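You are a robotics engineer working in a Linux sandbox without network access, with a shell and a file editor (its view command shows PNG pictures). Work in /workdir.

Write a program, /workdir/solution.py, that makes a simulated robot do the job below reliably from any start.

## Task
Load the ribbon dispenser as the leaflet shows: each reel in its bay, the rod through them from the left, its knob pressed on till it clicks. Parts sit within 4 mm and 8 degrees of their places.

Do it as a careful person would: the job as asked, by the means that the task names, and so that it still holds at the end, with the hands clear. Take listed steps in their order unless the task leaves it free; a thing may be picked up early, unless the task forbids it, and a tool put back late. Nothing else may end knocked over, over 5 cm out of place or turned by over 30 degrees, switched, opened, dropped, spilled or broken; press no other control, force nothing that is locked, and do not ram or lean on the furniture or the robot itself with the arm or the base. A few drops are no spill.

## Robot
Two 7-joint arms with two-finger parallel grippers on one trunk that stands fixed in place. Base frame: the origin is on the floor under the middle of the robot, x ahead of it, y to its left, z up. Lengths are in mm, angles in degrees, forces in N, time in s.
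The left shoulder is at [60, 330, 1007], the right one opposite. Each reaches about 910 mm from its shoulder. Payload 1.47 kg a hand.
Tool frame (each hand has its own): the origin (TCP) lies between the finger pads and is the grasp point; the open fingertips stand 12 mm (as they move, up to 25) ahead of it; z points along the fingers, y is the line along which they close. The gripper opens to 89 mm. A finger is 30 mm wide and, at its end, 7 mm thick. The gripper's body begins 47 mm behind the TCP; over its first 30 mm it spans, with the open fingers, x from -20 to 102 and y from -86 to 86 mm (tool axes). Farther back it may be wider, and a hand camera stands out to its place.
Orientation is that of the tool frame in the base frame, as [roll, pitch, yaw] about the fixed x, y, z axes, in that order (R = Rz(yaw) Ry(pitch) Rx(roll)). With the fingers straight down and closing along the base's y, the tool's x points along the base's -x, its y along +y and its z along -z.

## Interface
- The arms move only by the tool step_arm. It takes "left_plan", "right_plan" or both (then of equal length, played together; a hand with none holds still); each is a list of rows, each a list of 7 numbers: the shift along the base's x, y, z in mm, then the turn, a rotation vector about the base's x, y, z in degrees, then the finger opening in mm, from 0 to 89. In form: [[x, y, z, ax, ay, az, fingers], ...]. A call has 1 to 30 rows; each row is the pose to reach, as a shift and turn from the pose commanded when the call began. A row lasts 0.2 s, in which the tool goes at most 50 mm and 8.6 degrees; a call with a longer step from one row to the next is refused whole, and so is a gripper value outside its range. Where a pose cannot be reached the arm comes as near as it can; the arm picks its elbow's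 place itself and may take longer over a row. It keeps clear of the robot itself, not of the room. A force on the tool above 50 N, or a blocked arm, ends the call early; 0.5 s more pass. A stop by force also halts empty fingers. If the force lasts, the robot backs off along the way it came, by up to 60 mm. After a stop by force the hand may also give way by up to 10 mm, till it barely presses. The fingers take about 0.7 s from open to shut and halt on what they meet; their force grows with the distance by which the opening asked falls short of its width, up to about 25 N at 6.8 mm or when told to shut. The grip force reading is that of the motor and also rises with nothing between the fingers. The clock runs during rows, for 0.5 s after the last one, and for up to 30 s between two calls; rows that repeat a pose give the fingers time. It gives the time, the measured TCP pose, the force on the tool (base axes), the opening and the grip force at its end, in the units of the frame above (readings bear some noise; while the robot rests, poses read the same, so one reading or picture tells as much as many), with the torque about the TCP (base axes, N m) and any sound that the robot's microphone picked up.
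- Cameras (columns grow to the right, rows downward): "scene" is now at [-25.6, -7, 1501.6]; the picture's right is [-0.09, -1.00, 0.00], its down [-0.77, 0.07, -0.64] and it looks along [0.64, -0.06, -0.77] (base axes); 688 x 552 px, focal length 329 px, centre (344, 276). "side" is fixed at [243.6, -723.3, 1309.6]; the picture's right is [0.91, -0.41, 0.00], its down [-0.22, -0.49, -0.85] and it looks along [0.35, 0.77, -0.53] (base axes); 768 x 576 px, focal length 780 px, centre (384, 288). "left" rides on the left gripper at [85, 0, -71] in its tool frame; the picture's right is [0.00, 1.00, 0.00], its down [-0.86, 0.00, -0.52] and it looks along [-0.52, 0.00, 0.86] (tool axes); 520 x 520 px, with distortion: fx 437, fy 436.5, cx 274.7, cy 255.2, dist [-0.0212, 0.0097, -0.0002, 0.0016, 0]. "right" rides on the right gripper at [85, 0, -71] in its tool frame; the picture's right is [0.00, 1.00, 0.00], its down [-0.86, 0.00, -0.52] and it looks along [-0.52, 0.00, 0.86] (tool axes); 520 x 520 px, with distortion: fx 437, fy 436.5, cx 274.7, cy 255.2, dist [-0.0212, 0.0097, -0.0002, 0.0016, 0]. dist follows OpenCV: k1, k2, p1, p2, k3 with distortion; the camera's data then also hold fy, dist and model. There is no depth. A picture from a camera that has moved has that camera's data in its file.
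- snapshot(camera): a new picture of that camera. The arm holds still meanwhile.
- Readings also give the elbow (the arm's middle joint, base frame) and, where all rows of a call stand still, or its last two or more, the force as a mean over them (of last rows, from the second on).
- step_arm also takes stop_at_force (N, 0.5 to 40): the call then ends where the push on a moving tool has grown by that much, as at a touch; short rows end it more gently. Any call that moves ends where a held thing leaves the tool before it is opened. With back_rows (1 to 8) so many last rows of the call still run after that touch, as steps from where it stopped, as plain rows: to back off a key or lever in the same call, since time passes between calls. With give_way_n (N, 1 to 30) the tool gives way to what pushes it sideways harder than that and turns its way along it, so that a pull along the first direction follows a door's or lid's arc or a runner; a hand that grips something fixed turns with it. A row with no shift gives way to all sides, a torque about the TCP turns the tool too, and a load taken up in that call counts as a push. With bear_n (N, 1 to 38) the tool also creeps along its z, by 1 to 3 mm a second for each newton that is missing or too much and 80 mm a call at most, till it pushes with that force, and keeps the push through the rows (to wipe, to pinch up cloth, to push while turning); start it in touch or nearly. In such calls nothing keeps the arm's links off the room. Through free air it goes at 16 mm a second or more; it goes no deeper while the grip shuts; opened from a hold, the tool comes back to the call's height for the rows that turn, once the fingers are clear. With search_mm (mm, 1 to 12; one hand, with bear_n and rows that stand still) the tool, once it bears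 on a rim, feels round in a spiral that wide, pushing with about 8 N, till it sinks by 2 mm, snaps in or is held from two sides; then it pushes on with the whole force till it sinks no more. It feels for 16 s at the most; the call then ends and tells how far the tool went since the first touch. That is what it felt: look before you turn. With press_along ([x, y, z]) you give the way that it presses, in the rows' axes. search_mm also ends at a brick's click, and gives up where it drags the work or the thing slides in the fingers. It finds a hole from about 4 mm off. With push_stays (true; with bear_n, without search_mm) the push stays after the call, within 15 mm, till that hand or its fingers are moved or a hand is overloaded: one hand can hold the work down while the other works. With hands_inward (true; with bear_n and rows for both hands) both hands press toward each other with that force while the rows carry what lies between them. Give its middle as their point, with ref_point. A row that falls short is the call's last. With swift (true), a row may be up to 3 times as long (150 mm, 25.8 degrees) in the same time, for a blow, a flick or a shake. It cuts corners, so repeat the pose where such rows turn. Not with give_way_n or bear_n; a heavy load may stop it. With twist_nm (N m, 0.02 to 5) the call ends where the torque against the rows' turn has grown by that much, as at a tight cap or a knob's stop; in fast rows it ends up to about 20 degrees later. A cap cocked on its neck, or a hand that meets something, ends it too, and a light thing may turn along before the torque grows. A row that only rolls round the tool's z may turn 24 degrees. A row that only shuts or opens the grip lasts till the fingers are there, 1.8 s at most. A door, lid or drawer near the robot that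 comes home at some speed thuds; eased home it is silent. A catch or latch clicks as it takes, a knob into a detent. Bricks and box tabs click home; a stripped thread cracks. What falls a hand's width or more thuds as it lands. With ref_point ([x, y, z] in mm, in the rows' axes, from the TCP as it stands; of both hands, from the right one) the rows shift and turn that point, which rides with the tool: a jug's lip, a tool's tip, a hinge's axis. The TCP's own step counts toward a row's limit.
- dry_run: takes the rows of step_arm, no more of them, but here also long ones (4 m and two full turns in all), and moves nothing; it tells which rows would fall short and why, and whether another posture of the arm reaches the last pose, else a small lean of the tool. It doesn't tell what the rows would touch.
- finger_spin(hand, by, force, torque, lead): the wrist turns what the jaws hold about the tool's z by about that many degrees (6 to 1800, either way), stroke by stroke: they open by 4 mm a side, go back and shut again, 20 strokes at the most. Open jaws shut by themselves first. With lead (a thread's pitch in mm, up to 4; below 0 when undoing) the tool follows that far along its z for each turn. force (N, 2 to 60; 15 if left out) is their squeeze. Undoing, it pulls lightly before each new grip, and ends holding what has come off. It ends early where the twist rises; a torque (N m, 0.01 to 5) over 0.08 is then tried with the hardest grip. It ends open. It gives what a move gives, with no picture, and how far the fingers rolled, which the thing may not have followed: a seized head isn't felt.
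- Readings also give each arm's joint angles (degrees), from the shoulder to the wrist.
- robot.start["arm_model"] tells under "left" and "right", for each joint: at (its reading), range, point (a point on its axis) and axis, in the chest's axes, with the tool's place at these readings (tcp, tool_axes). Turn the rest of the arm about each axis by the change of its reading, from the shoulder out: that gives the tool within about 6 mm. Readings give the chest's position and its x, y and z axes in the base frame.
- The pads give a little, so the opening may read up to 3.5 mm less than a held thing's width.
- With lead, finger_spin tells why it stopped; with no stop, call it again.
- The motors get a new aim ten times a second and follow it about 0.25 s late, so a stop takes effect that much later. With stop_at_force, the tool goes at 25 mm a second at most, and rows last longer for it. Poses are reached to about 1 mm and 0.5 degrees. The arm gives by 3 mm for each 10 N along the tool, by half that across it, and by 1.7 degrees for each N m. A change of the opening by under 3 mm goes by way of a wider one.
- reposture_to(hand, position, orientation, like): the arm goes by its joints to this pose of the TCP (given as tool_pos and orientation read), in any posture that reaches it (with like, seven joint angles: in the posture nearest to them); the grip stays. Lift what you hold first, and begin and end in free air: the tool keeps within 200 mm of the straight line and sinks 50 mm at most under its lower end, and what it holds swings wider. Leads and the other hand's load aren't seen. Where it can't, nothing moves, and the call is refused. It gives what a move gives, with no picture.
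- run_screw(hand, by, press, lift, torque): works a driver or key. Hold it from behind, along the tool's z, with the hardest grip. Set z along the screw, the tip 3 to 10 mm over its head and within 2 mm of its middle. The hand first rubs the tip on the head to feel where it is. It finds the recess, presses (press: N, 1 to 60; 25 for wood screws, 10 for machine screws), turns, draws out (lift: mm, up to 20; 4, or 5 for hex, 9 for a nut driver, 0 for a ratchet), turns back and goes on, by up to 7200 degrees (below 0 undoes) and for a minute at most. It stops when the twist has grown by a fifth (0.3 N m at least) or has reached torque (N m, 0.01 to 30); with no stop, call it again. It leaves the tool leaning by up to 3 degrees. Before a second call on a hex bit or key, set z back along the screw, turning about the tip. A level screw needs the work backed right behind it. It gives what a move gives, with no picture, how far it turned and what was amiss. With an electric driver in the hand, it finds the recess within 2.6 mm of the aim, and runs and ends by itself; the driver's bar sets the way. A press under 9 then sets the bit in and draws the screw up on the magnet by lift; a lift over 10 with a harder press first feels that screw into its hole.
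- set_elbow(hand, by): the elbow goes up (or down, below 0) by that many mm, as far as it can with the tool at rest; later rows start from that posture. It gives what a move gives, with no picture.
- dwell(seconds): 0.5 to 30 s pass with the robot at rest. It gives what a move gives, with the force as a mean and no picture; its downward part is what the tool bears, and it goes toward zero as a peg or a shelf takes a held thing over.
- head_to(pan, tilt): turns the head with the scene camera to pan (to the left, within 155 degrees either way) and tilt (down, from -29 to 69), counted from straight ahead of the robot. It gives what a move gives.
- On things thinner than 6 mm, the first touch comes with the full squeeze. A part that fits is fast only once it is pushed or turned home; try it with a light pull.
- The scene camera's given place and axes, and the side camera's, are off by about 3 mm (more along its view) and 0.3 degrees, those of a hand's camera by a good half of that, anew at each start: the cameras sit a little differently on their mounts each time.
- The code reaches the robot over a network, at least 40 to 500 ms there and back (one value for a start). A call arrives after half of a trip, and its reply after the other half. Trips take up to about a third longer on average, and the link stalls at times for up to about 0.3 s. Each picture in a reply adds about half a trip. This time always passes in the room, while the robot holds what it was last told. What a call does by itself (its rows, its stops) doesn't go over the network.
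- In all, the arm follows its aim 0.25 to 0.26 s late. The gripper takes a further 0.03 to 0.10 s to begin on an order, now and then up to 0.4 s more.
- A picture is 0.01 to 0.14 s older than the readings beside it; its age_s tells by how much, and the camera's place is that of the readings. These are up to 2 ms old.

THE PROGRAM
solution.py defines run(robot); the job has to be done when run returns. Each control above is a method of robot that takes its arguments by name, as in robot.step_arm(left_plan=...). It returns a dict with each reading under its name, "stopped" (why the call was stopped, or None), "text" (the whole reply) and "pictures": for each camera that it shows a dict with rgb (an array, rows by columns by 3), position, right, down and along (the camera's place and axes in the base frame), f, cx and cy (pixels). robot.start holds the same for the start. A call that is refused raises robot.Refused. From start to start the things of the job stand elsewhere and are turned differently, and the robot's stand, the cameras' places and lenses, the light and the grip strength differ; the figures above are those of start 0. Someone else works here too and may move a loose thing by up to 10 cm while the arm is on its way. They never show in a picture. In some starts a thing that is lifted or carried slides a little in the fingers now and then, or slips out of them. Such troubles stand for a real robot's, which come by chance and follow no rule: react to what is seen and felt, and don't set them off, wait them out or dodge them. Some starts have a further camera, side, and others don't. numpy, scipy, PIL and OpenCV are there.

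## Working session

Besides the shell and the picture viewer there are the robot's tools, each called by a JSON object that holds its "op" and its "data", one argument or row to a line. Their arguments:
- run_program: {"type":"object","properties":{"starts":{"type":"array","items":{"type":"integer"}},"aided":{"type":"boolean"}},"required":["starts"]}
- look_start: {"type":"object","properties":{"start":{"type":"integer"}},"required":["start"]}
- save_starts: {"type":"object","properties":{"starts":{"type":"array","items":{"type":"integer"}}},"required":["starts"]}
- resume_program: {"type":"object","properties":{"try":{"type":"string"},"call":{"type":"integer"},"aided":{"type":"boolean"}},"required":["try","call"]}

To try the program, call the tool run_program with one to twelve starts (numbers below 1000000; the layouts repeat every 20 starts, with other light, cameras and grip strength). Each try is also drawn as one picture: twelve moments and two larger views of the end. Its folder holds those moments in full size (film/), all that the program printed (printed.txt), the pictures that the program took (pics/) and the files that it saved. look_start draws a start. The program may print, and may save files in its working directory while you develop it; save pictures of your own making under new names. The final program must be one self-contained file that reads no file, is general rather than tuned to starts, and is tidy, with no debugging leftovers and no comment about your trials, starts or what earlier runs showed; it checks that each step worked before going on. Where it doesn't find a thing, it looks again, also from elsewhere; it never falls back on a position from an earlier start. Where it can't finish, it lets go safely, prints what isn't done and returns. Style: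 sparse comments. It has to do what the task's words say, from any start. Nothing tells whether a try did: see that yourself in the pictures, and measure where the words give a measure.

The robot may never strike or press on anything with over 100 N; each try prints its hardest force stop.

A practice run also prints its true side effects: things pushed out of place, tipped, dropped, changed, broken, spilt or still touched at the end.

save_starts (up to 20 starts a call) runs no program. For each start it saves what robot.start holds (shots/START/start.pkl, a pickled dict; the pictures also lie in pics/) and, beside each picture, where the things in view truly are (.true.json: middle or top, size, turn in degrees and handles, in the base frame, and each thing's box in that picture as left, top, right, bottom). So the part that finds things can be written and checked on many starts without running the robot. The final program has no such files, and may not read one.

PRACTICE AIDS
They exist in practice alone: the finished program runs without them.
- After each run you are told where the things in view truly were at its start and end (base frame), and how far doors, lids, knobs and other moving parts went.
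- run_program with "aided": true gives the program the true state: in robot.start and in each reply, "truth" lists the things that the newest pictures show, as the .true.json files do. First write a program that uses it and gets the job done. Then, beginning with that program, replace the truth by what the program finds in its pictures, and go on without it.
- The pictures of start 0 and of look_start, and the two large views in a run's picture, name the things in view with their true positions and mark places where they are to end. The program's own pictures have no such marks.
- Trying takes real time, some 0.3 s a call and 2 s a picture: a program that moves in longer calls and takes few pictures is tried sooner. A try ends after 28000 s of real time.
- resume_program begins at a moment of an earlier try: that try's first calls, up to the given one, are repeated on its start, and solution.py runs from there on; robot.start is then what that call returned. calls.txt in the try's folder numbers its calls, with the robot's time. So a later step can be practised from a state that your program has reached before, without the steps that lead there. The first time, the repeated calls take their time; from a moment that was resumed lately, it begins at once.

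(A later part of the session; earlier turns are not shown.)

```bash
cd /workdir; sed -n 420,773p dev/p4_job.py
```

```text
            for pose in poses + [pose for lays in self.resorts(body, arm) for pose in lays(body.local)]:
                above = self.points(arm, pose + 5 * Z)
                if arm.reaches(pose, 0.5) and self.fits(body, pose, 0) and self.clear(above, 1):
                    self.travel(arm, pose + 15 * Z)
                    body.laid.append(flat((*body.pose.p[:2], TABLE), body.pose.yaw))
                    return self.let_go(arm, 15)
        self.let_go(arm, self.points(arm, arm.aim)[:, 2].min() - TABLE)

    def grasp(self, body, arms, uses):
        """Takes a part for one of its uses or, failing that, in a way that lets it be laid down better."""
        view = self.examine(body, arms[0])
        origin, resorts = body.pose, {arm: self.resorts(body, arm) for arm in self.nearest(body.pose.p)}
        direct = [(arm, body.holds[0], uses) for arm in arms]
        relays = [(arm, hold, resorts[arm][n]) for n in range(5) for hold in body.holds for arm in resorts]
        likely = sorted(direct + relays[:8], key=lambda way: len(self.tried) > 1 and way[1] == body.holds[0])
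        for ways, body.cramped in itertools.product((likely, relays[8:]), (False, True)):
            for arm, body.hold, way in ways:
                if self.pick(arm, body, view, way):
                    arm.origin = origin if way is uses and abs(origin.axis[2]) < 0.12 else None
                    return
        self.tried, body.local = [], None
        raise Trouble(f'no hand can grip the {body.name}')

    def fetch(self, body, arms, uses):
        """Has one of arms hold a part for one of its uses, if need be by way of the table; gives both."""
        for _ in range(4):
            self.grasp(body, arms, uses)
            arm = body.carrier
            direct = arm in arms and body.hold == body.holds[0]
            for margin, (n, pose) in itertools.product((1.9, 0.3), enumerate(uses(body.local) if direct else [])):
                if arm.reaches(pose, 0.5) and self.fits(body, pose, margin):
                    return arm, n
            self.unload(arm)
        raise Trouble(f'the {body.name} cannot be turned the right way')

    def examine(self, body, hand):
        """Finds a part and those beside it; of the knob, also the end with the hole."""
        self.survey()
        arm, view = self.locate(body, hand)
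        for part in (*self.reels, self.knob):
            if part is not body and not part.carrier and not self.search(part, view, body.pose.p):
                if part.local and view.shows(part.pose.p[None], part)[0]:
                    part.local = None
        for _ in range(2 if body is self.knob else 0):
            pose = body.pose
            close = self.look(arm, pose.p, pose.yaw if arm.sense * pose.axis[1] < 0 else pose.yaw + 180, 190, 48)
            if not self.search(body, close, pose.p) or size(pose.p - body.pose.p) > 14:
                raise Trouble('the knob is not where it was')
            fit([body], [view, close])
            self.face_knob(close)
            if abs(body.pose.axis @ close.pose.R[:, 2]) > 0.4:
                break
        return view

    def face_knob(self, view):
        """Tells the knob's two ends apart; gives whether they were the other way round."""
        knob = self.knob
        wrong = (view.hole(knob) > 0) != (knob.pose.axis @ (view.pose.p - knob.pose.p) > 0)
        if wrong:
            knob.pose = knob.pose @ flat((0, 0, 0), 180)
        dev_note(f'hole {view.hole(knob):.2f}', knob, view)  #DEV
        return wrong


class Job(Workplace):
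    def prepare(self):
        for arm in self.arms:
            arm.fingers(89)
            arm.straighten()
        for pan, tilt in ((0, 52), (-12, 46), (12, 58)):
            self.link('head_to', pan=pan, tilt=tilt)
            self.survey()
            for spot in self.overview.spots(self.stand, self.middle, 350, 2):
                if self.overview.find_leaflet(self.leaflet, spot + 150 * X):
                    dev_note('leaflet', self.leaflet, self.overview)  #DEV
                    self.stand.pose = flat((*spot[:2], TABLE), -90)
                    return
        raise Trouble('the stand and its leaflet were not found')

    def handy(self):
        return abs(wrap(self.stand.pose.yaw + 90)) < 20 and self.stretch(self.stand.pose.p) < 715

    def set_stand(self):
        """Brings the stand where both hands reach it, with its left end to the left."""
        stand = self.stand
        near = self.nearest(stand.pose.p)[0]
        self.calibrate(near)
        self.survey()
        if not self.handy() or self.room(stand.pose @ stand.foot).min() < 15:
            room = self.room(CELLS[:, None] + flat((0, 0, 0), -90) @ stand.foot).min(1)
            worth = (3 * np.minimum(room, 30) + np.minimum(room, 70) - 0.2 * size(CELLS - stand.pose.p)
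                     - 2 * np.maximum(self.stretch(CELLS) - 650, 0) - 1000 * (room < 8))
            self.carry_stand(flat(CELLS[worth.argmax()], -90))
            if not self.other(near).camera.rough:
                self.verify()
        self.calibrate(self.other(near))
        if not self.handy():
            raise Trouble('the stand is not in its working place')

    def carry_stand(self, place):
        stand, family = self.stand, [self.stand, *self.loaded()]
        goals = place, flat(place.p, stand.pose.yaw + wrap(place.yaw - stand.pose.yaw) / 3)
        for goal, tilt, arm, end in itertools.product(goals, (0, 15, -15), self.nearest(stand.pose.p), (180, 0)):
            grip = Pose(43 * Z, tool(end, tilt))
            if all(arm.reaches(pose @ grip + up * Z, spare) and self.clear(pose @ grip @ hand_points(89), 5, family)
                   for pose in (stand.pose, goal) for up, spare in ((0, 0.8), (75, 0.4))):
                break
        else:
            raise Trouble('no hand can carry the stand')
        self.park(self.other(arm))
        arm.opening, target = 89, goal @ grip
        self.travel(arm, stand.pose @ grip + 75 * Z)
        self.follow(stand, self.snap(arm))
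        arm.move(stand.pose @ grip + 35 * Z)
        if not arm.feel(-35 * Z, 5, 4):
            raise Trouble('the fingers met something at the stand')
        arm.settle(stand.pose @ grip, 1.0)
        arm.take(stand, 60)
        way = arm.path(arm.aim, target)
        lift = 8 if min(self.room(pose @ stand.local @ stand.foot).min() for pose in way) > 10 else 75
        if all(self.clear(self.points(arm, pose + lift * Z), 3) for pose in way):
            arm.move(arm.aim + lift * Z, target + lift * Z, target + 8 * Z)
        else:
            self.travel(arm, target + 8 * Z)
        self.let_go(arm, 8)
        stand.drop()

    def refit(self, arm):
        """Measures the held part and the stand in one new picture."""
        view = self.snap(arm)
        self.measure_load(arm, view)
        self.follow(self.stand, view)
        return view

    def load_reel(self, reel):
        stand, outward = self.stand, reel.place.p[0] / 33

        def seats(grip):
            return [placing(grip, stand.pose @ reel.place.p + Z, side * np.sign(grip.axis[0]) * stand.pose.axis)
                    for side in (-1, 1)]

        def seat():
            self.refit(arm)
            self.check_grip(arm, seats(reel.local)[side] + 5 * Z)
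            return seats(reel.local)[side]

        def enters(aside):
            pose, along = seat(), stand.pose.axis
            for height, depth in ((21, 3), (18, 3.5)):
                arm.settle(pose + height * Z + (aside + 0.6 * outward) * along, 0.9, along)
                if not arm.feel(-depth * Z, 3, 0.5):
                    arm.move(arm.pose + 4 * Z)
                    return False
            return True

        arm, side = self.fetch(reel, self.arms[::-1], seats)
        self.travel(arm, seats(reel.local)[side] + 62 * Z)
        arm.settle(seat() + 50 * Z + -2.2 * outward * stand.pose.axis, 1.0)
        if not arm.feel(-27 * Z, 3, 3):
            raise Trouble(f'the {reel.name} met something over its bay')
        if not any(map(enters, (0, 0.9, -0.9, 0, 1.8, -1.8))):
            raise Trouble(f'the {reel.name} does not go into its bay')
        if arm.feel(-10 * Z, 4, 1.5):
            arm.feel(-6 * Z, 2.5, 0.6)
        arm.release(stand)
        arm.move(arm.aim + 75 * Z)
        self.verify(arm)

    def seated(self, part, view):
        part.local = part.place
        seen = self.track(part, view)
        askew = between(part.local.axis, part.place.axis)
        dev_note(f'verify {askew:.1f}', part, view)  #DEV
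        return seen and size(part.local.p - part.place.p) < 3.5 and askew < 6

    def verify(self, hand=None):
        """Finds the stand anew and checks what it holds; a part that is amiss in three views counts as loose."""
        doubtful = self.loaded()[-1:] if self.rod in self.loaded() else self.loaded()
        if self.rod.local and not self.rod.carrier and self.threaded(self.rod) > 0:
            # A rod that hangs halfway in levers the reels up till it is drawn out.
            doubtful = []
        for side in range(3):
            view = self.locate(self.stand, hand, side)[1]
            doubtful = [part for part in doubtful if not self.seated(part, view)]
            if not doubtful:
                return
        for part in doubtful:
            part.ride(None)
        raise Trouble('not in place: ' + ', '.join(part.name for part in doubtful))

    def entered(self, grip, depth, droop=0.0):
        """The tool pose that has the rod so far into the stand, with its head level with the holes."""
        return placing(grip, self.on_axis(depth - WALL - TIP), self.stand.pose.R @ turn(droop * Y) @ X)

    def sight_rod(self):
        """Brings the rod before the left wall, and measures it there from above and from the side."""
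        stand, rod, arm = self.stand, self.rod, self.left
        self.travel(arm, self.entered(rod.local, -18) + 20 * Z, alone=False)
        self.measure_load(arm, self.snap(arm))
        self.check_grip(arm, self.entered(rod.local, HOME - 2))
        sweep = [self.entered(rod.local, depth) + up * Z for depth in (-18, 60, HOME) for up in (0, 25)]
        self.follow(stand, self.look(self.right, self.on_axis(-70, 45), stand.pose.yaw + 145, 310, 38, sweep))
        self.travel(arm, self.entered(rod.local, -18), alone=False)
        own, view = self.snap(arm), self.snap(self.right)
        self.measure_load(arm, own)
        self.follow(stand, view)
        droops = [Pose(rod.pose.p, turn(pitch * arm.pose.R[:, 1]) @ rod.pose.R) for pitch in range(-6, 7, 2)]
        self.likeliest(rod, droops, [own, view])
        dev_note('rod', rod, own, view)  #DEV
        if min(own.match(rod), view.match(rod)) < rod.sure:
            raise Trouble('the views of the rod disagree')

    def push_rod(self, droop):
        """Pushes the rod into each wall and reel in turn; tells whether it got home."""
        stand, rod, arm = self.stand, self.rod, self.left
        arm.settle(self.entered(rod.local, -6, droop), 0.5)
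        for depth in (8, 19, 42, 80, 107, HOME):
            arm.feel((depth - self.threaded(rod)) * stand.pose.axis, 9, 2.5)
            view = self.snap(self.right)
            self.likeliest(stand, [stand.pose + pushed * stand.pose.axis for pushed in (0, 5, 10)], [view])
            self.follow(stand, view)
            dev_print('pushed', depth, round(self.threaded(rod), 1), arm.read('mean force'), arm.read('moment'))  #DEV
            if self.threaded(rod) < depth - 4:
                return False
            arm.settle(self.entered(rod.local, self.threaded(rod), droop), 0.8)
            if depth == 80:
                # Loose for a moment, the rod lines itself up with the holes.
                arm.fingers(rod.width + 10)
                arm.fingers(0)
        return True

    def thread_rod(self):
        rod, arm = self.rod, self.left
        self.fetch(rod, [arm], lambda grip: [self.entered(grip, HOME + 2)] if grip.axis[0] > 0 else [])
        for droop in (0.5, 1.3, -0.3, 2.0, -1.0):
            self.sight_rod()
            if self.push_rod(droop):
                break
            self.withdraw(arm)
            if not arm.load:
                raise Trouble('the rod is stuck')
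        else:
            raise Trouble('the rod does not go through')
        arm.release(self.stand)
        self.withdraw(arm)
        if not self.seated(rod, self.snap(self.right)):
            self.verify(self.right)

    def back_rod(self):
        """Sets the left hand's shut fingertips against the rod's head."""
        arm, along = self.left, self.stand.pose.axis
        stop = Pose(R=turn(self.stand.pose.R @ (-30 * Y)) @ tool(self.stand.pose.yaw + 90))
        finger = (0, 7 * np.sign(stop.R[:, 1] @ along), fingertip(0))
        stop.p = self.on_axis(-WALL - 2 * SHOULDER - 9) - stop.R @ finger
        arm.fingers(0)
        self.travel(arm, stop, alone=False)
        arm.settle(stop, 1.0)
        arm.feel(9.5 * along, 2.5, 1)

    def press_knob(self):
        stand, knob, arm = self.stand, self.knob, self.right

        def off_wall(grip, gap):
            return placing(grip, self.on_axis(WALL + 12 + gap, knob.place.p[2]), -stand.pose.axis)

        def slides(aside):
            self.refit(arm)
            before = off_wall(knob.local, 21) + stand.pose.R @ aside
            arm.settle(before, 0.5)
            if arm.feel(-11 * stand.pose.axis, 4, 1):
                return True
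            arm.move(before)
            return False

        self.fetch(knob, [arm], lambda grip: [off_wall(grip, -2)] if grip.axis[0] > 0 else [])
        self.travel(arm, off_wall(knob.local, 30) + 15 * Z)
        if self.face_knob(self.refit(arm)):
            raise Trouble('the knob is held the wrong way round')
        self.check_grip(arm, off_wall(knob.local, 1))
        self.travel(arm, off_wall(knob.local, 30))
        self.back_rod()
        along, self.link.clicked = stand.pose.axis, False
        if not any(slides(1.6 * aside) for aside in (0 * Z, -Z, Z, -Y, Y)):
            raise Trouble('the knob does not slide onto the rod')
        for _ in range(14):
            if self.link.clicked or size(arm.read('ft_force')) > 22:
                break
            arm.feel(-2 * along, 20, 0.7)
        arm.relax()
        self.left.move(self.left.aim + -12 * along)
        for hand in self.arms:
            self.withdraw(hand)
        if knob.carrier is not stand:
            raise Trouble('the knob is not fast')
        self.verify(arm)

    def draw_out(self, arm):
        if arm.load is self.stand:
            self.unload(arm)
            self.stand.drop()
        self.withdraw(arm)

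    def recover(self):
        """Draws the hands out, empties them and looks at the stand again."""
        for arm in self.arms:
            with contextlib.suppress(Trouble):
                arm.relax()
        for step, arm in itertools.product((self.draw_out, self.untwist, self.unload), self.arms):
            step(arm)
        if self.stand.local:
            self.verify()

    def remaining(self):
        """The steps that are still to do, in their order."""
        steps = [('finding the stand', self.prepare, self.stand.local),
                 ('setting the stand', self.set_stand, not any(arm.camera.rough for arm in self.arms) and self.handy())]
        steps += [(f'loading the {reel.name}', functools.partial(self.load_reel, reel), reel in self.loaded())
                  for reel in self.reels]
        steps += [('threading the rod', self.thread_rod, self.rod in self.loaded()),
                  ('pressing the knob on', self.press_knob, self.knob in self.loaded())]
        return [(name, step) for name, step, done in steps if not done and not steps[-1][2]]

    def work(self):
        failures, shaken = collections.Counter(), False
        while shaken or self.remaining():
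            name, step = (self.remaining() + [('checking', None)])[0]
            try:
                (self.recover if shaken else step)()
                shaken = False
            except (Trouble, ValueError) as trouble:
                print(f'While {name}: {trouble}.')
                dev_trouble(trouble)  #DEV
                failures[name], self.setbacks, shaken = failures[name] + 1, self.setbacks + 1, True
                if failures[name] > 9 or self.misses > 2:
                    raise

    def leave(self):
        """Empties and parks the hands, as far as that can be done."""
        for step, arm in itertools.product((self.draw_out, self.park), self.arms):
            with contextlib.suppress(Trouble, ValueError):
                step(arm)


def run(robot):
    job = Job(robot)
    dev_start(job)  #DEV
    try:
        job.work()
        print('The dispenser is loaded.')
    except (Trouble, ValueError) as trouble:
        undone = ', '.join(name for name, _ in job.remaining()) or 'the last check'
        print(f'Stopped, since {trouble}. Not done: {undone}.')
    job.leave()
    dev_end(job)  #DEV
```

```bash
cd /workdir; cat dev/p3_arm.py; sed -n 150,215p runs/024_start2004/calls.txt
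```

```text
from p2_see import *  #IMPORT


def tool(yaw, tilt=0.0):
    """Fingers down with the camera toward yaw; tilt raises the camera's side."""
    return turn(yaw * Z) @ turn(-tilt * Y) @ np.diag([1.0, -1, -1])


def placing(grip, point, direction):
    """The tool pose that sets a part, held at grip, on point with its axis along direction."""
    tilt = wrap(2 * heading(grip.axis[::2])) / 2 if abs(grip.axis[1]) < 0.7 else 0
    R = tool(heading(direction) - heading(tool(0, tilt) @ grip.axis), tilt)
    R = swing(R @ grip.axis, direction) @ R
    return Pose(point - R @ grip.p, R)


def camera_pose(picture):
    axes = np.c_[picture['right'], picture['down'], picture['along']]
    return Pose(picture['position'], Rotation.from_matrix(axes).as_matrix())


class Link:
    """Calls the robot, keeps its latest readings and listens for a click."""

    def __init__(self, robot):
        self.robot, self.readings, self.clicked = robot, robot.start, False

    def __call__(self, control, **arguments):
        try:
            reply = getattr(self.robot, control)(**arguments)
        except self.robot.Refused as refusal:
            raise Trouble(f'{control} was refused: {refusal}')
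        if control != 'snapshot':
            self.readings = reply
        self.clicked |= any(sound in str(reply.get('heard')) for sound in ('snap', 'click'))
        dev_call(control, arguments, reply)  #DEV
        return reply


class Arm:
    def __init__(self, link, name):
        self.link, self.name = link, name
        self.sense = 1 if name == 'right' else -1
        start = link.readings
        self.model = {key: np.array(value) for key, value in start['arm_model'][name].items()}
        self.chest = np.array(start['chest position'])
        self.shoulder = self.chest + self.model['point'][0]
        self.rest = Pose((350, -430 * self.sense, TABLE + 290), tool(70 * self.sense))
        self.camera = Camera(rough=True)
        self.mount = self.pose.inv() @ camera_pose(link('snapshot', camera=name)['pictures'][name])
        self.aim, self.opening, self.load, self.width, self.origin = self.pose, 89, None, 0, None

    def read(self, key):
        return np.array(self.link.readings[f'{self.name}_{key}'], float)

    @property
    def pose(self):
        return Pose(self.read('tool_pos'), Rotation.from_euler('xyz', self.read('orientation'), True).as_matrix())

    @property
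    def gap(self):
        return float(self.read('finger_gap'))

    @property
    def touches(self):
        return size(self.read('ft_force')) > 2.2

    @property
    def twisted(self):
        joints, (low, high) = self.read('joint angles'), self.model['range'].T
        return abs(joints[2]) > 60 or np.minimum(joints - low, high - joints).min() < 4

    def forward(self, joints):
        model, link, points, axes = self.model, Pose(self.chest), [], []
        for axis, point, angle in zip(unit(model['axis']), model['point'], joints - model['at']):
            points.append(link @ point)
            axes.append(link.R @ axis)
            R = turn(axis * angle)
            link = link @ Pose(point - R @ point, R)
        return link @ Pose(model['tcp'], model['tool_axes'].T), np.array(points), np.array(axes)

    def posture(self, goal):
        """Joint angles for goal with the elbow up, or None."""
        bearing = heading(goal.p - self.shoulder)
        joints = np.array([self.sense * bearing, 25, 0, 100, 0, 55, self.sense * wrap(bearing - goal.yaw)])
        for _ in range(25):
            pose, points, axes = self.forward(joints)
            miss = pose.step_to(goal) * np.repeat([1, 3.5], 3)
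            if size(miss) < 1:
                joints[6] = wrap(joints[6])
                return joints
            J = np.c_[np.radians(np.cross(axes, pose.p - points)), 3.5 * axes].T
            J[:, 2] = 0
            change = np.linalg.solve(J.T @ J + 0.03 * np.eye(7), J.T @ miss)
            joints += change * min(1, 20 / np.abs(change).max())
        return None

    def reaches(self, goal, spare=1.0):
        wrist = goal @ (-150 * Z) - self.shoulder
        joints, (low, high) = self.posture(goal + 15 * spare * unit(wrist)), self.model['range'].T
        return joints is not None and np.minimum(joints - low, high - joints).min() > 18 * spare

    def spin(self, pose, wrist=0.0):
        """The tool's yaw, counted so that the last joint never has to pass its stop."""
        middle = heading(pose.p - self.shoulder) - self.sense * wrist
        return middle + wrap(heading(np.cross(Z, pose.R[:, 1])) - middle)

    def path(self, start, goal, speed=28.0):
        first = self.spin(start, self.read('joint angles')[6] if start is self.aim else 0)
        spin = self.spin(goal) - first
        if size(goal.p - start.p) < 80 and abs(wrap(spin)) < 15:
            spin = wrap(spin)
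        upright = turn(-first * Z) @ start.R
        lean = angles(turn(-(first + spin) * Z) @ goal.R @ upright.T)
        n = int(max(size(goal.p - start.p) / speed, (abs(spin) + size(lean)) / 5.3)) + 1
        t = np.arange(1, n + 1) / n
        return [Pose(start.p + (goal.p - start.p) * s, turn((first + spin * s) * Z) @ turn(lean * s) @ upright)
                for s in t - 0.09 * np.sin(2 * np.pi * t)]

    def play(self, poses, **stops):
        """Runs through poses; tells whether it got to their end."""
        while poses:
            part, poses = poses[:30], poses[30:]
            rows = [[*map(float, self.aim.step_to(pose)), self.opening] for pose in part]
            stopped = self.link('step_arm', **{f'{self.name}_plan': rows}, **stops)['stopped']
            miss = part[-1].step_to(self.pose)
            short = size(miss[:3]) > 12 or size(miss[3:]) > 4
            self.aim = self.pose if stopped or short else part[-1]
            if stopped or short:
                if self.load:
                    self.link('dwell', seconds=0.5)
                    self.check_load()
                return False
        return True

    def move(self, *goals):
        poses = [self.aim]
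        for goal in goals:
            if size(poses[-1].step_to(goal)) > 0.5:
                poses += self.path(poses[-1], goal, 22 if self.load else 28)
        if not self.play(poses[1:] + poses[-1:] * 2):
            raise Trouble(f'the {self.name} arm was stopped on its way')
        self.aim = self.aim.nudged(0.5 * self.aim.step_to(self.pose))
        self.check_load()

    def settle(self, goal, within, across=np.zeros(3)):
        """Corrects the pose while the hand is free; along the direction across it has to be twice as exact."""
        for _ in range(8):
            miss = self.pose.step_to(goal)
            if self.touches or max(np.abs(miss[:3]).max(), 2 * abs(miss[:3] @ across), 1.6 * size(miss[3:])) < within:
                break
            if size(miss) > 6:
                self.move(goal)
            elif not self.play([self.aim.nudged(0.7 * miss)] * 2):
                raise Trouble(f'the {self.name} arm was stopped')

    def feel(self, shift, force=3.0, speed=2.0):
        """A straight move that ends at a touch; tells whether it went all the way."""
        n = int(size(shift) / speed) + 1
        free = self.play([self.aim + shift * i / n for i in range(1, n + 1)], stop_at_force=force)
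        self.check_load()
        return free

    def relax(self):
        """Takes back any push that the hand exerts."""
        self.play([self.pose] * 3)
        self.check_load()

    def fingers(self, opening):
        self.opening = opening
        if abs(self.gap - opening) > 2:
            self.play([self.aim] * 3)

    def take(self, body, width):
        self.fingers(0)
        if abs(self.gap - width) > 4:
            self.fingers(min(89, width + 22))
            raise Trouble(f'the fingers missed the {body.name}')
        body.ride(self)
        self.load, self.width, self.origin = body, self.gap, None

    def release(self, carrier=None):
        body, self.load = self.load, None
        body.ride(carrier)
        self.fingers(min(89, int(self.width) + 20))

    def check_load(self):
        if self.load and self.gap < max(self.width - 8, self.width / 2):
            body = self.load
            self.release()
            body.drop()
            raise Trouble(f'the {body.name} slipped out of the fingers')

    def straighten(self):
        """Takes the rest pose with the elbow up."""
        orientation = Rotation.from_matrix(self.rest.R).as_euler('xyz', True)
        self.link('reposture_to', hand=self.name, position=self.rest.p.tolist(),
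                  orientation=orientation.tolist(), like=self.posture(self.rest).tolist())
        self.aim = self.pose
150 315.5 s step_arm
151 318.4 s step_arm
152 319.5 s dwell
153 321.3 s step_arm
154 322.8 s step_arm
155 329.7 s step_arm
156 333.1 s step_arm
157 334.1 s dwell
158 334.2 s snapshot
159 341.5 s step_arm
160 342.9 s reposture_to
161 344.0 s dwell
162 344.0 s snapshot
163 345.4 s dwell
164 345.4 s snapshot
165 349.5 s step_arm
166 350.6 s dwell
167 350.7 s snapshot
168 361.3 s step_arm
169 362.7 s step_arm
170 363.8 s dwell
171 363.9 s snapshot
172 365.5 s step_arm
173 367.9 s step_arm
174 369.4 s step_arm
175 370.6 s step_arm
176 372.7 s dwell
177 374.1 s step_arm
178 376.8 s step_arm
179 377.8 s dwell
180 379.4 s step_arm
181 380.6 s step_arm
182 381.8 s step_arm
183 383.1 s step_arm
184 387.1 s step_arm
185 392.2 s step_arm
186 393.3 s dwell
187 393.4 s snapshot
188 400.8 s step_arm
189 401.9 s dwell
190 401.9 s snapshot
191 406.1 s step_arm
192 407.2 s dwell
193 407.3 s snapshot
194 413.1 s step_arm
195 414.1 s dwell
196 414.2 s snapshot
197 418.0 s step_arm
198 419.1 s dwell
199 419.1 s snapshot
200 433.7 s step_arm
201 435.5 s step_arm
202 436.6 s dwell
203 436.6 s snapshot
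204 450.9 s step_arm
205 451.9 s step_arm
206 453.0 s dwell
207 453.0 s snapshot
208 457.2 s step_arm
209 458.3 s dwell
210 458.4 s snapshot
211 469.2 s step_arm
212 470.3 s dwell
213 470.4 s snapshot
214 484.9 s step_arm
215 486.4 s step_arm
```

{"op": "run_program", "data": {
  "starts": [2010,2011,2012,2013,2014,2015,2016,2017,2018,2019]
}}

```text
start 2010: the program ran to its end; ended at 691 s after 314 calls; force stops 0; side effects: none; picture: runs/025_start2010/film.png
truly, at the start (base frame, mm): ribbon dispenser stand middle [695.0, -80.0, 774.0], turned 13.0 degrees; satin ribbon reel middle [699.0, -277.0, 777.0], turned -172.0 degrees; satin ribbon reel middle [631.0, -287.0, 777.0], turned -172.0 degrees; satin ribbon reel middle [756.0, -270.0, 777.0], turned -172.0 degrees; dispenser rod middle [663.0, 158.0, 766.0], turned -47.0 degrees; rod knob middle [724.0, 124.0, 764.0], turned 98.0 degrees; rod rest middle [691.0, 160.0, 753.0], turned -79.0 degrees; letter peg middle [520.0, 480.0, 767.0], turned -90.0 degrees
truly, at the end (base frame, mm): ribbon dispenser stand middle [626.0, -36.0, 774.0], turned -90.0 degrees; satin ribbon reel middle [626.0, -1.0, 789.0], turned -1.0 degrees; satin ribbon reel middle [626.0, -32.0, 789.0], turned -1.0 degrees; satin ribbon reel middle [626.0, -66.0, 789.0], turned 0.0 degrees; dispenser rod middle [626.0, -32.0, 791.0], turned 0.0 degrees; rod knob middle [626.0, -104.0, 791.0], turned 180.0 degrees; letter peg middle [520.0, 480.0, 767.0], turned -90.0 degrees; letter peg middle [575.0, 480.0, 767.0], turned -90.0 degrees; letter rack middle [575.0, 480.0, 750.0], turned -90.0 degrees; letter peg middle [630.0, 480.0, 767.0], turned -90.0 degrees; peg holder middle [575.0, 665.0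, 758.0], turned -90.0 degrees
While setting the stand: the stand slipped out of the fingers.
The dispenser is loaded.

start 2011: the program ran to its end; ended at 693 s after 301 calls; force stops 0; side effects: none; picture: runs/025_start2011/film.png
truly, at the start (base frame, mm): ribbon dispenser stand middle [575.0, -163.0, 774.0], turned -32.0 degrees; satin ribbon reel middle [585.0, -344.0, 777.0], turned 175.0 degrees; satin ribbon reel middle [516.0, -338.0, 777.0], turned 175.0 degrees; satin ribbon reel middle [642.0, -349.0, 777.0], turned 175.0 degrees; dispenser rod middle [558.0, 178.0, 766.0], turned -56.0 degrees; rod knob middle [613.0, 134.0, 764.0], turned 89.0 degrees; spool cradle middle [573.0, -343.0, 752.0], turned -5.0 degrees; rod rest middle [586.0, 175.0, 753.0], turned -89.0 degrees; leaflet middle [794.0, -95.0, 873.0], turned -90.0 degrees; letter peg middle [475.0, 430.0, 767.0], turned -90.0 degrees; letter peg middle [530.0, 430.0, 767.0], turned -90.0 degrees; letter peg middle [420.0, 430.0, 767.0], turned -90.0 degrees; letter rack middle [475.0, 430.0, 750.0], turned -90.0 degrees
truly, at the end (base frame, mm): ribbon dispenser stand middle [574.0, -68.0, 774.0], turned -90.0 degrees; satin ribbon reel middle [574.0, -35.0, 789.0], turned -180.0 degrees; satin ribbon reel middle [574.0, -65.0, 789.0], turned -180.0 degrees; satin ribbon reel middle [574.0, -100.0, 789.0], turned -180.0 degrees; dispenser rod middle [574.0, -65.0, 791.0], turned -180.0 degrees; rod knob middle [574.0, -137.0, 791.0], turned 0.0 degrees; letter peg middle [420.0, 430.0, 767.0], turned -90.0 degrees; letter peg middle [475.0, 430.0, 767.0], turned -90.0 degrees; letter rack middle [475.0, 430.0, 750.0], turned -90.0 degrees; letter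 peg middle [530.0, 430.0, 767.0], turned -90.0 degrees; peg holder middle [475.0, 615.0, 758.0], turned -90.0 degrees; spool cradle middle [573.0, -343.0, 752.0], turned -5.0 degrees; stamp handle middle [575.0, 615.0, 790.0], turned -90.0 degrees; handle rest middle [575.0, 615.0, 749.0], turned -90.0 degrees; rod rest middle [586.0, 175.0, 753.0], turned -89.0 degrees
The dispenser is loaded.

start 2012: the program ran to its end; ended at 1063 s after 364 calls; force stops 0; side effects: dispenser rod on the floor; picture: runs/025_start2012/film.png
truly, at the start (base frame, mm): ribbon dispenser stand middle [585.0, -148.0, 774.0], turned -56.0 degrees; satin ribbon reel middle [644.0, -370.0, 777.0], turned 156.0 degrees; satin ribbon reel middle [581.0, -342.0, 777.0], turned 156.0 degrees; satin ribbon reel middle [696.0, -393.0, 777.0], turned 156.0 degrees; dispenser rod middle [634.0, 132.0, 766.0], turned -44.0 degrees; rod knob middle [697.0, 101.0, 764.0], turned 101.0 degrees; peg holder middle [525.0, 565.0, 758.0], turned -90.0 degrees; letter peg middle [470.0, 380.0, 767.0], turned -90.0 degrees; stamp handle middle [625.0, 565.0, 790.0], turned -90.0 degrees; letter peg middle [525.0, 380.0, 767.0], turned -90.0 degrees; letter peg middle [470.0, 750.0, 767.0], turned -90.0 degrees; letter rack middle [525.0, 380.0, 750.0], turned -90.0 degrees; letter peg middle [580.0, 380.0, 767.0], turned -90.0 degrees; letter peg middle [525.0, 750.0, 767.0], turned -90.0 degrees; handle rest middle [625.0, 565.0, 749.0], turned -90.0 degrees; letter rack middle [525.0, 750.0, 750.0], turned -90.0 degrees
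truly, at the end (base frame, mm): ribbon dispenser stand middle [581.0, -57.0, 774.0], turned -90.0 degrees; satin ribbon reel middle [581.0, -22.0, 789.0], turned 0.0 degrees; satin ribbon reel middle [581.0, -53.0, 788.0], turned 180.0 degrees; satin ribbon reel middle [581.0, -87.0, 789.0], turned 179.0 degrees; dispenser rod middle [371.0, -1.0, 8.0], turned 85.0 degrees; rod knob middle [697.0, 102.0, 764.0], turned 19.0 degrees; letter peg middle [470.0, 380.0, 767.0], turned -90.0 degrees; letter peg middle [525.0, 380.0, 767.0], turned -90.0 degrees; letter rack middle [525.0, 380.0, 750.0], turned -90.0 degrees; letter peg middle [580.0, 380.0, 767.0], turned -90.0 degrees; peg holder middle [525.0, 565.0, 758.0], turned -90.0 degrees; stamp handle middle [625.0, 565.0, 790.0], turned -90.0 degrees; spool cradle middle [633.0, -365.0, 752.0], turned -24.0 degrees; handle rest middle [625.0, 565.0, 749.0], turned -90.0 degrees; letter peg middle [470.0, 750.0, 767.0], turned -90.0 degrees; letter peg middle [525.0, 750.0, 767.0], turned -90.0 degrees
While threading the rod: the rod slipped out of the fingers.
While threading the rod: the rod was not found.
While threading the rod: the rod was not found.
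While threading the rod: the rod was not found.
Stopped, since the rod was not found. Not done: threading the rod, pressing the knob on.

start 2013: the program ran to its end; ended at 841 s after 412 calls; force stops 0; side effects: none; picture: runs/025_start2013/film.png
truly, at the start (base frame, mm): ribbon dispenser stand middle [621.0, -88.0, 774.0], turned -155.0 degrees; satin ribbon reel middle [645.0, -273.0, 777.0], turned -173.0 degrees; satin ribbon reel middle [577.0, -282.0, 777.0], turned -173.0 degrees; satin ribbon reel middle [702.0, -266.0, 777.0], turned -173.0 degrees; dispenser rod middle [603.0, 193.0, 766.0], turned -66.0 degrees; rod knob middle [650.0, 140.0, 764.0], turned 79.0 degrees; spool cradle middle [634.0, -274.0, 752.0], turned 7.0 degrees; rod rest middle [630.0, 185.0, 753.0], turned -98.0 degrees
truly, at the end (base frame, mm): ribbon dispenser stand middle [603.0, -28.0, 774.0], turned -90.0 degrees; satin ribbon reel middle [603.0, 7.0, 789.0], turned 0.0 degrees; satin ribbon reel middle [603.0, -24.0, 789.0], turned 0.0 degrees; satin ribbon reel middle [603.0, -58.0, 789.0], turned 0.0 degrees; dispenser rod middle [603.0, -23.0, 791.0], turned 180.0 degrees; rod knob middle [603.0, -94.0, 791.0], turned 180.0 degrees; letter peg middle [470.0, 480.0, 767.0], turned -90.0 degrees; letter peg middle [525.0, 480.0, 767.0], turned -90.0 degrees; letter rack middle [525.0, 480.0, 750.0], turned -90.0 degrees; letter peg middle [580.0, 480.0, 767.0], turned -90.0 degrees; peg holder middle [525.0, 665.0, 758.0], turned -90.0 degrees; spool cradle middle [633.0, -274.0, 752.0], turned 8.0 degrees; stamp handle middle [625.0, 665.0, 790.0], turned -90.0 degrees
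While pressing the knob on: the knob cannot be turned the right way.
The dispenser is loaded.

start 2014: the program ran to its end; ended at 853 s after 368 calls; force stops 0; side effects: none; picture: runs/025_start2014/film.png
truly, at the start (base frame, mm): ribbon dispenser stand middle [600.0, -90.0, 774.0], turned 111.0 degrees; satin ribbon reel middle [628.0, -339.0, 777.0], turned -173.0 degrees; satin ribbon reel middle [560.0, -348.0, 777.0], turned -173.0 degrees; satin ribbon reel middle [685.0, -332.0, 777.0], turned -173.0 degrees; dispenser rod middle [613.0, 206.0, 766.0], turned -73.0 degrees; rod knob middle [653.0, 149.0, 764.0], turned 72.0 degrees; rod rest middle [639.0, 195.0, 753.0], turned -105.0 degrees; letter peg middle [470.0, 430.0, 767.0], turned -90.0 degrees; spool cradle middle [616.0, -340.0, 752.0], turned 7.0 degrees; letter peg middle [525.0, 430.0, 767.0], turned -90.0 degrees; letter rack middle [525.0, 430.0, 750.0], turned -90.0 degrees; letter peg middle [580.0, 430.0, 767.0], turned -90.0 degrees
truly, at the end (base frame, mm): ribbon dispenser stand middle [605.0, -24.0, 774.0], turned -90.0 degrees; satin ribbon reel middle [605.0, 10.0, 789.0], turned 180.0 degrees; satin ribbon reel middle [605.0, -21.0, 789.0], turned 180.0 degrees; satin ribbon reel middle [605.0, -55.0, 789.0], turned 180.0 degrees; dispenser rod middle [605.0, -21.0, 791.0], turned 180.0 degrees; rod knob middle [604.0, -92.0, 791.0], turned 0.0 degrees; letter peg middle [470.0, 430.0, 767.0], turned -90.0 degrees; letter peg middle [525.0, 430.0, 767.0], turned -90.0 degrees; letter rack middle [525.0, 430.0, 750.0], turned -90.0 degrees; letter peg middle [580.0, 430.0, 767.0], turned -90.0 degrees; peg holder middle [525.0, 615.0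, 758.0], turned -90.0 degrees; spool cradle middle [616.0, -340.0, 752.0], turned 7.0 degrees; stamp handle middle [625.0, 615.0, 790.0], turned -90.0 degrees; handle rest middle [625.0, 615.0, 749.0], turned -90.0 degrees
The dispenser is loaded.

start 2015: the program ran to its end; ended at 526 s after 276 calls; force stops 0; side effects: none; picture: runs/025_start2015/film.png
truly, at the start (base frame, mm): ribbon dispenser stand middle [592.0, -157.0, 774.0], turned 121.0 degrees; satin ribbon reel middle [598.0, -328.0, 777.0], turned -169.0 degrees; satin ribbon reel middle [530.0, -342.0, 777.0], turned -169.0 degrees; satin ribbon reel middle [654.0, -317.0, 777.0], turned -169.0 degrees; dispenser rod middle [534.0, 192.0, 766.0], turned -74.0 degrees; rod knob middle [572.0, 134.0, 764.0], turned 70.0 degrees; spool cradle middle [586.0, -330.0, 752.0], turned 11.0 degrees; rod rest middle [559.0, 180.0, 753.0], turned -107.0 degrees
truly, at the end (base frame, mm): ribbon dispenser stand middle [576.0, -69.0, 774.0], turned -90.0 degrees; satin ribbon reel middle [576.0, -34.0, 789.0], turned 0.0 degrees; satin ribbon reel middle [576.0, -64.0, 789.0], turned 0.0 degrees; satin ribbon reel middle [576.0, -99.0, 789.0], turned 0.0 degrees; dispenser rod middle [576.0, -64.0, 791.0], turned 0.0 degrees; rod knob middle [576.0, -135.0, 791.0], turned 0.0 degrees; letter peg middle [420.0, 430.0, 767.0], turned -90.0 degrees; letter peg middle [475.0, 430.0, 767.0], turned -90.0 degrees; letter rack middle [475.0, 430.0, 750.0], turned -90.0 degrees; letter peg middle [530.0, 430.0, 767.0], turned -90.0 degrees; peg holder middle [475.0, 615.0, 758.0], turned -90.0 degrees; stamp handle middle [575.0, 615.0, 790.0], turned -90.0 degrees; spool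 cradle middle [586.0, -330.0, 752.0], turned 11.0 degrees; handle rest middle [575.0, 615.0, 749.0], turned -90.0 degrees; rod rest middle [559.0, 181.0, 753.0], turned -107.0 degrees
The dispenser is loaded.

start 2016: the program ran to its end; ended at 631 s after 311 calls; force stops 0; side effects: none; picture: runs/025_start2016/film.png
truly, at the start (base frame, mm): ribbon dispenser stand middle [677.0, -28.0, 774.0], turned -53.0 degrees; satin ribbon reel middle [684.0, -276.0, 777.0], turned -158.0 degrees; satin ribbon reel middle [620.0, -301.0, 777.0], turned -158.0 degrees; satin ribbon reel middle [737.0, -255.0, 777.0], turned -158.0 degrees; dispenser rod middle [658.0, 244.0, 766.0], turned -61.0 degrees; rod knob middle [709.0, 196.0, 764.0], turned 84.0 degrees; rod rest middle [685.0, 239.0, 753.0], turned -93.0 degrees; letter peg middle [520.0, 480.0, 767.0], turned -90.0 degrees
truly, at the end (base frame, mm): ribbon dispenser stand middle [644.0, 2.0, 774.0], turned -90.0 degrees; satin ribbon reel middle [644.0, 35.0, 789.0], turned 0.0 degrees; satin ribbon reel middle [644.0, 5.0, 789.0], turned 0.0 degrees; satin ribbon reel middle [644.0, -30.0, 789.0], turned 0.0 degrees; dispenser rod middle [644.0, 5.0, 791.0], turned 0.0 degrees; rod knob middle [644.0, -67.0, 791.0], turned 0.0 degrees; letter peg middle [520.0, 480.0, 767.0], turned -90.0 degrees; letter peg middle [575.0, 480.0, 767.0], turned -90.0 degrees; letter rack middle [575.0, 480.0, 750.0], turned -90.0 degrees; letter peg middle [630.0, 480.0, 767.0], turned -90.0 degrees; peg holder middle [575.0, 665.0, 758.0], turned -90.0 degrees
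The dispenser is loaded.

start 2017: the program ran to its end; ended at 706 s after 323 calls; force stops 0; side effects: none; picture: runs/025_start2017/film.png
truly, at the start (base frame, mm): ribbon dispenser stand middle [574.0, -118.0, 774.0], turned -44.0 degrees; satin ribbon reel middle [583.0, -342.0, 777.0], turned 149.0 degrees; satin ribbon reel middle [524.0, -307.0, 777.0], turned 149.0 degrees; satin ribbon reel middle [632.0, -372.0, 777.0], turned 149.0 degrees; dispenser rod middle [549.0, 189.0, 766.0], turned -55.0 degrees; rod knob middle [604.0, 147.0, 764.0], turned 90.0 degrees; rod rest middle [577.0, 187.0, 753.0], turned -88.0 degrees; spool cradle middle [573.0, -336.0, 752.0], turned -31.0 degrees; letter peg middle [475.0, 430.0, 767.0], turned -90.0 degrees; letter peg middle [420.0, 430.0, 767.0], turned -90.0 degrees; letter peg middle [530.0, 430.0, 767.0], turned -90.0 degrees; letter rack middle [475.0, 430.0, 750.0], turned -90.0 degrees
truly, at the end (base frame, mm): ribbon dispenser stand middle [574.0, -69.0, 774.0], turned -90.0 degrees; satin ribbon reel middle [574.0, -35.0, 789.0], turned -180.0 degrees; satin ribbon reel middle [574.0, -66.0, 789.0], turned -180.0 degrees; satin ribbon reel middle [574.0, -100.0, 789.0], turned -180.0 degrees; dispenser rod middle [574.0, -66.0, 791.0], turned -180.0 degrees; rod knob middle [574.0, -137.0, 791.0], turned 0.0 degrees; letter peg middle [420.0, 430.0, 767.0], turned -90.0 degrees; letter peg middle [475.0, 430.0, 767.0], turned -90.0 degrees; letter rack middle [475.0, 430.0, 750.0], turned -90.0 degrees; letter peg middle [530.0, 430.0, 767.0], turned -90.0 degrees; peg holder middle [475.0, 615.0, 758.0], turned -90.0 degrees; spool cradle middle [574.0, -336.0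, 752.0], turned -31.0 degrees; stamp handle middle [575.0, 615.0, 790.0], turned -90.0 degrees; handle rest middle [575.0, 615.0, 749.0], turned -90.0 degrees; rod rest middle [577.0, 187.0, 753.0], turned -88.0 degrees
While setting the stand: the stand is not where it was.
The dispenser is loaded.

start 2018: the program ran to its end; ended at 660 s after 336 calls; force stops 0; side effects: none; picture: runs/025_start2018/film.png
truly, at the start (base frame, mm): ribbon dispenser stand middle [671.0, 1.0, 774.0], turned -18.0 degrees; satin ribbon reel middle [694.0, -227.0, 777.0], turned -156.0 degrees; satin ribbon reel middle [630.0, -254.0, 777.0], turned -156.0 degrees; satin ribbon reel middle [746.0, -204.0, 777.0], turned -156.0 degrees; dispenser rod middle [605.0, 190.0, 766.0], turned -62.0 degrees; rod knob middle [655.0, 141.0, 764.0], turned 83.0 degrees; spool cradle middle [683.0, -231.0, 752.0], turned 24.0 degrees; rod rest middle [633.0, 184.0, 753.0], turned -95.0 degrees; letter peg middle [520.0, 480.0, 767.0], turned -90.0 degrees; letter peg middle [575.0, 480.0, 767.0], turned -90.0 degrees
truly, at the end (base frame, mm): ribbon dispenser stand middle [633.0, -3.0, 774.0], turned -90.0 degrees; satin ribbon reel middle [633.0, 31.0, 789.0], turned 0.0 degrees; satin ribbon reel middle [633.0, 1.0, 789.0], turned 7.0 degrees; satin ribbon reel middle [633.0, -34.0, 789.0], turned -179.0 degrees; dispenser rod middle [633.0, 1.0, 791.0], turned 0.0 degrees; rod knob middle [634.0, -71.0, 791.0], turned 0.0 degrees; letter peg middle [520.0, 480.0, 767.0], turned -90.0 degrees; letter peg middle [575.0, 480.0, 767.0], turned -90.0 degrees; letter rack middle [575.0, 480.0, 750.0], turned -90.0 degrees; letter peg middle [630.0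, 480.0, 767.0], turned -90.0 degrees; peg holder middle [575.0, 665.0, 758.0], turned -90.0 degrees
While loading the red reel: the red reel slipped out of the fingers.
The dispenser is loaded.

start 2019: the program ran to its end; ended at 831 s after 352 calls; force stops 0; side effects: none; picture: runs/025_start2019/film.png
truly, at the start (base frame, mm): ribbon dispenser stand middle [699.0, -42.0, 774.0], turned -136.0 degrees; satin ribbon reel middle [750.0, -219.0, 777.0], turned -180.0 degrees; satin ribbon reel middle [681.0, -220.0, 777.0], turned -180.0 degrees; satin ribbon reel middle [807.0, -219.0, 777.0], turned -180.0 degrees; dispenser rod middle [730.0, 205.0, 766.0], turned -70.0 degrees; rod knob middle [772.0, 149.0, 764.0], turned 74.0 degrees; rod rest middle [756.0, 195.0, 753.0], turned -103.0 degrees
truly, at the end (base frame, mm): ribbon dispenser stand middle [674.0, 0.0, 774.0], turned -90.0 degrees; satin ribbon reel middle [675.0, 34.0, 789.0], turned 0.0 degrees; satin ribbon reel middle [674.0, 3.0, 789.0], turned 0.0 degrees; satin ribbon reel middle [674.0, -31.0, 789.0], turned 0.0 degrees; dispenser rod middle [674.0, 3.0, 791.0], turned 0.0 degrees; rod knob middle [674.0, -68.0, 791.0], turned 180.0 degrees; letter peg middle [570.0, 530.0, 767.0], turned -90.0 degrees; letter peg middle [625.0, 530.0, 767.0], turned -90.0 degrees; letter rack middle [625.0, 530.0, 750.0], turned -90.0 degrees; letter peg middle [680.0, 530.0, 767.0], turned -90.0 degrees
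The dispenser is loaded.
```

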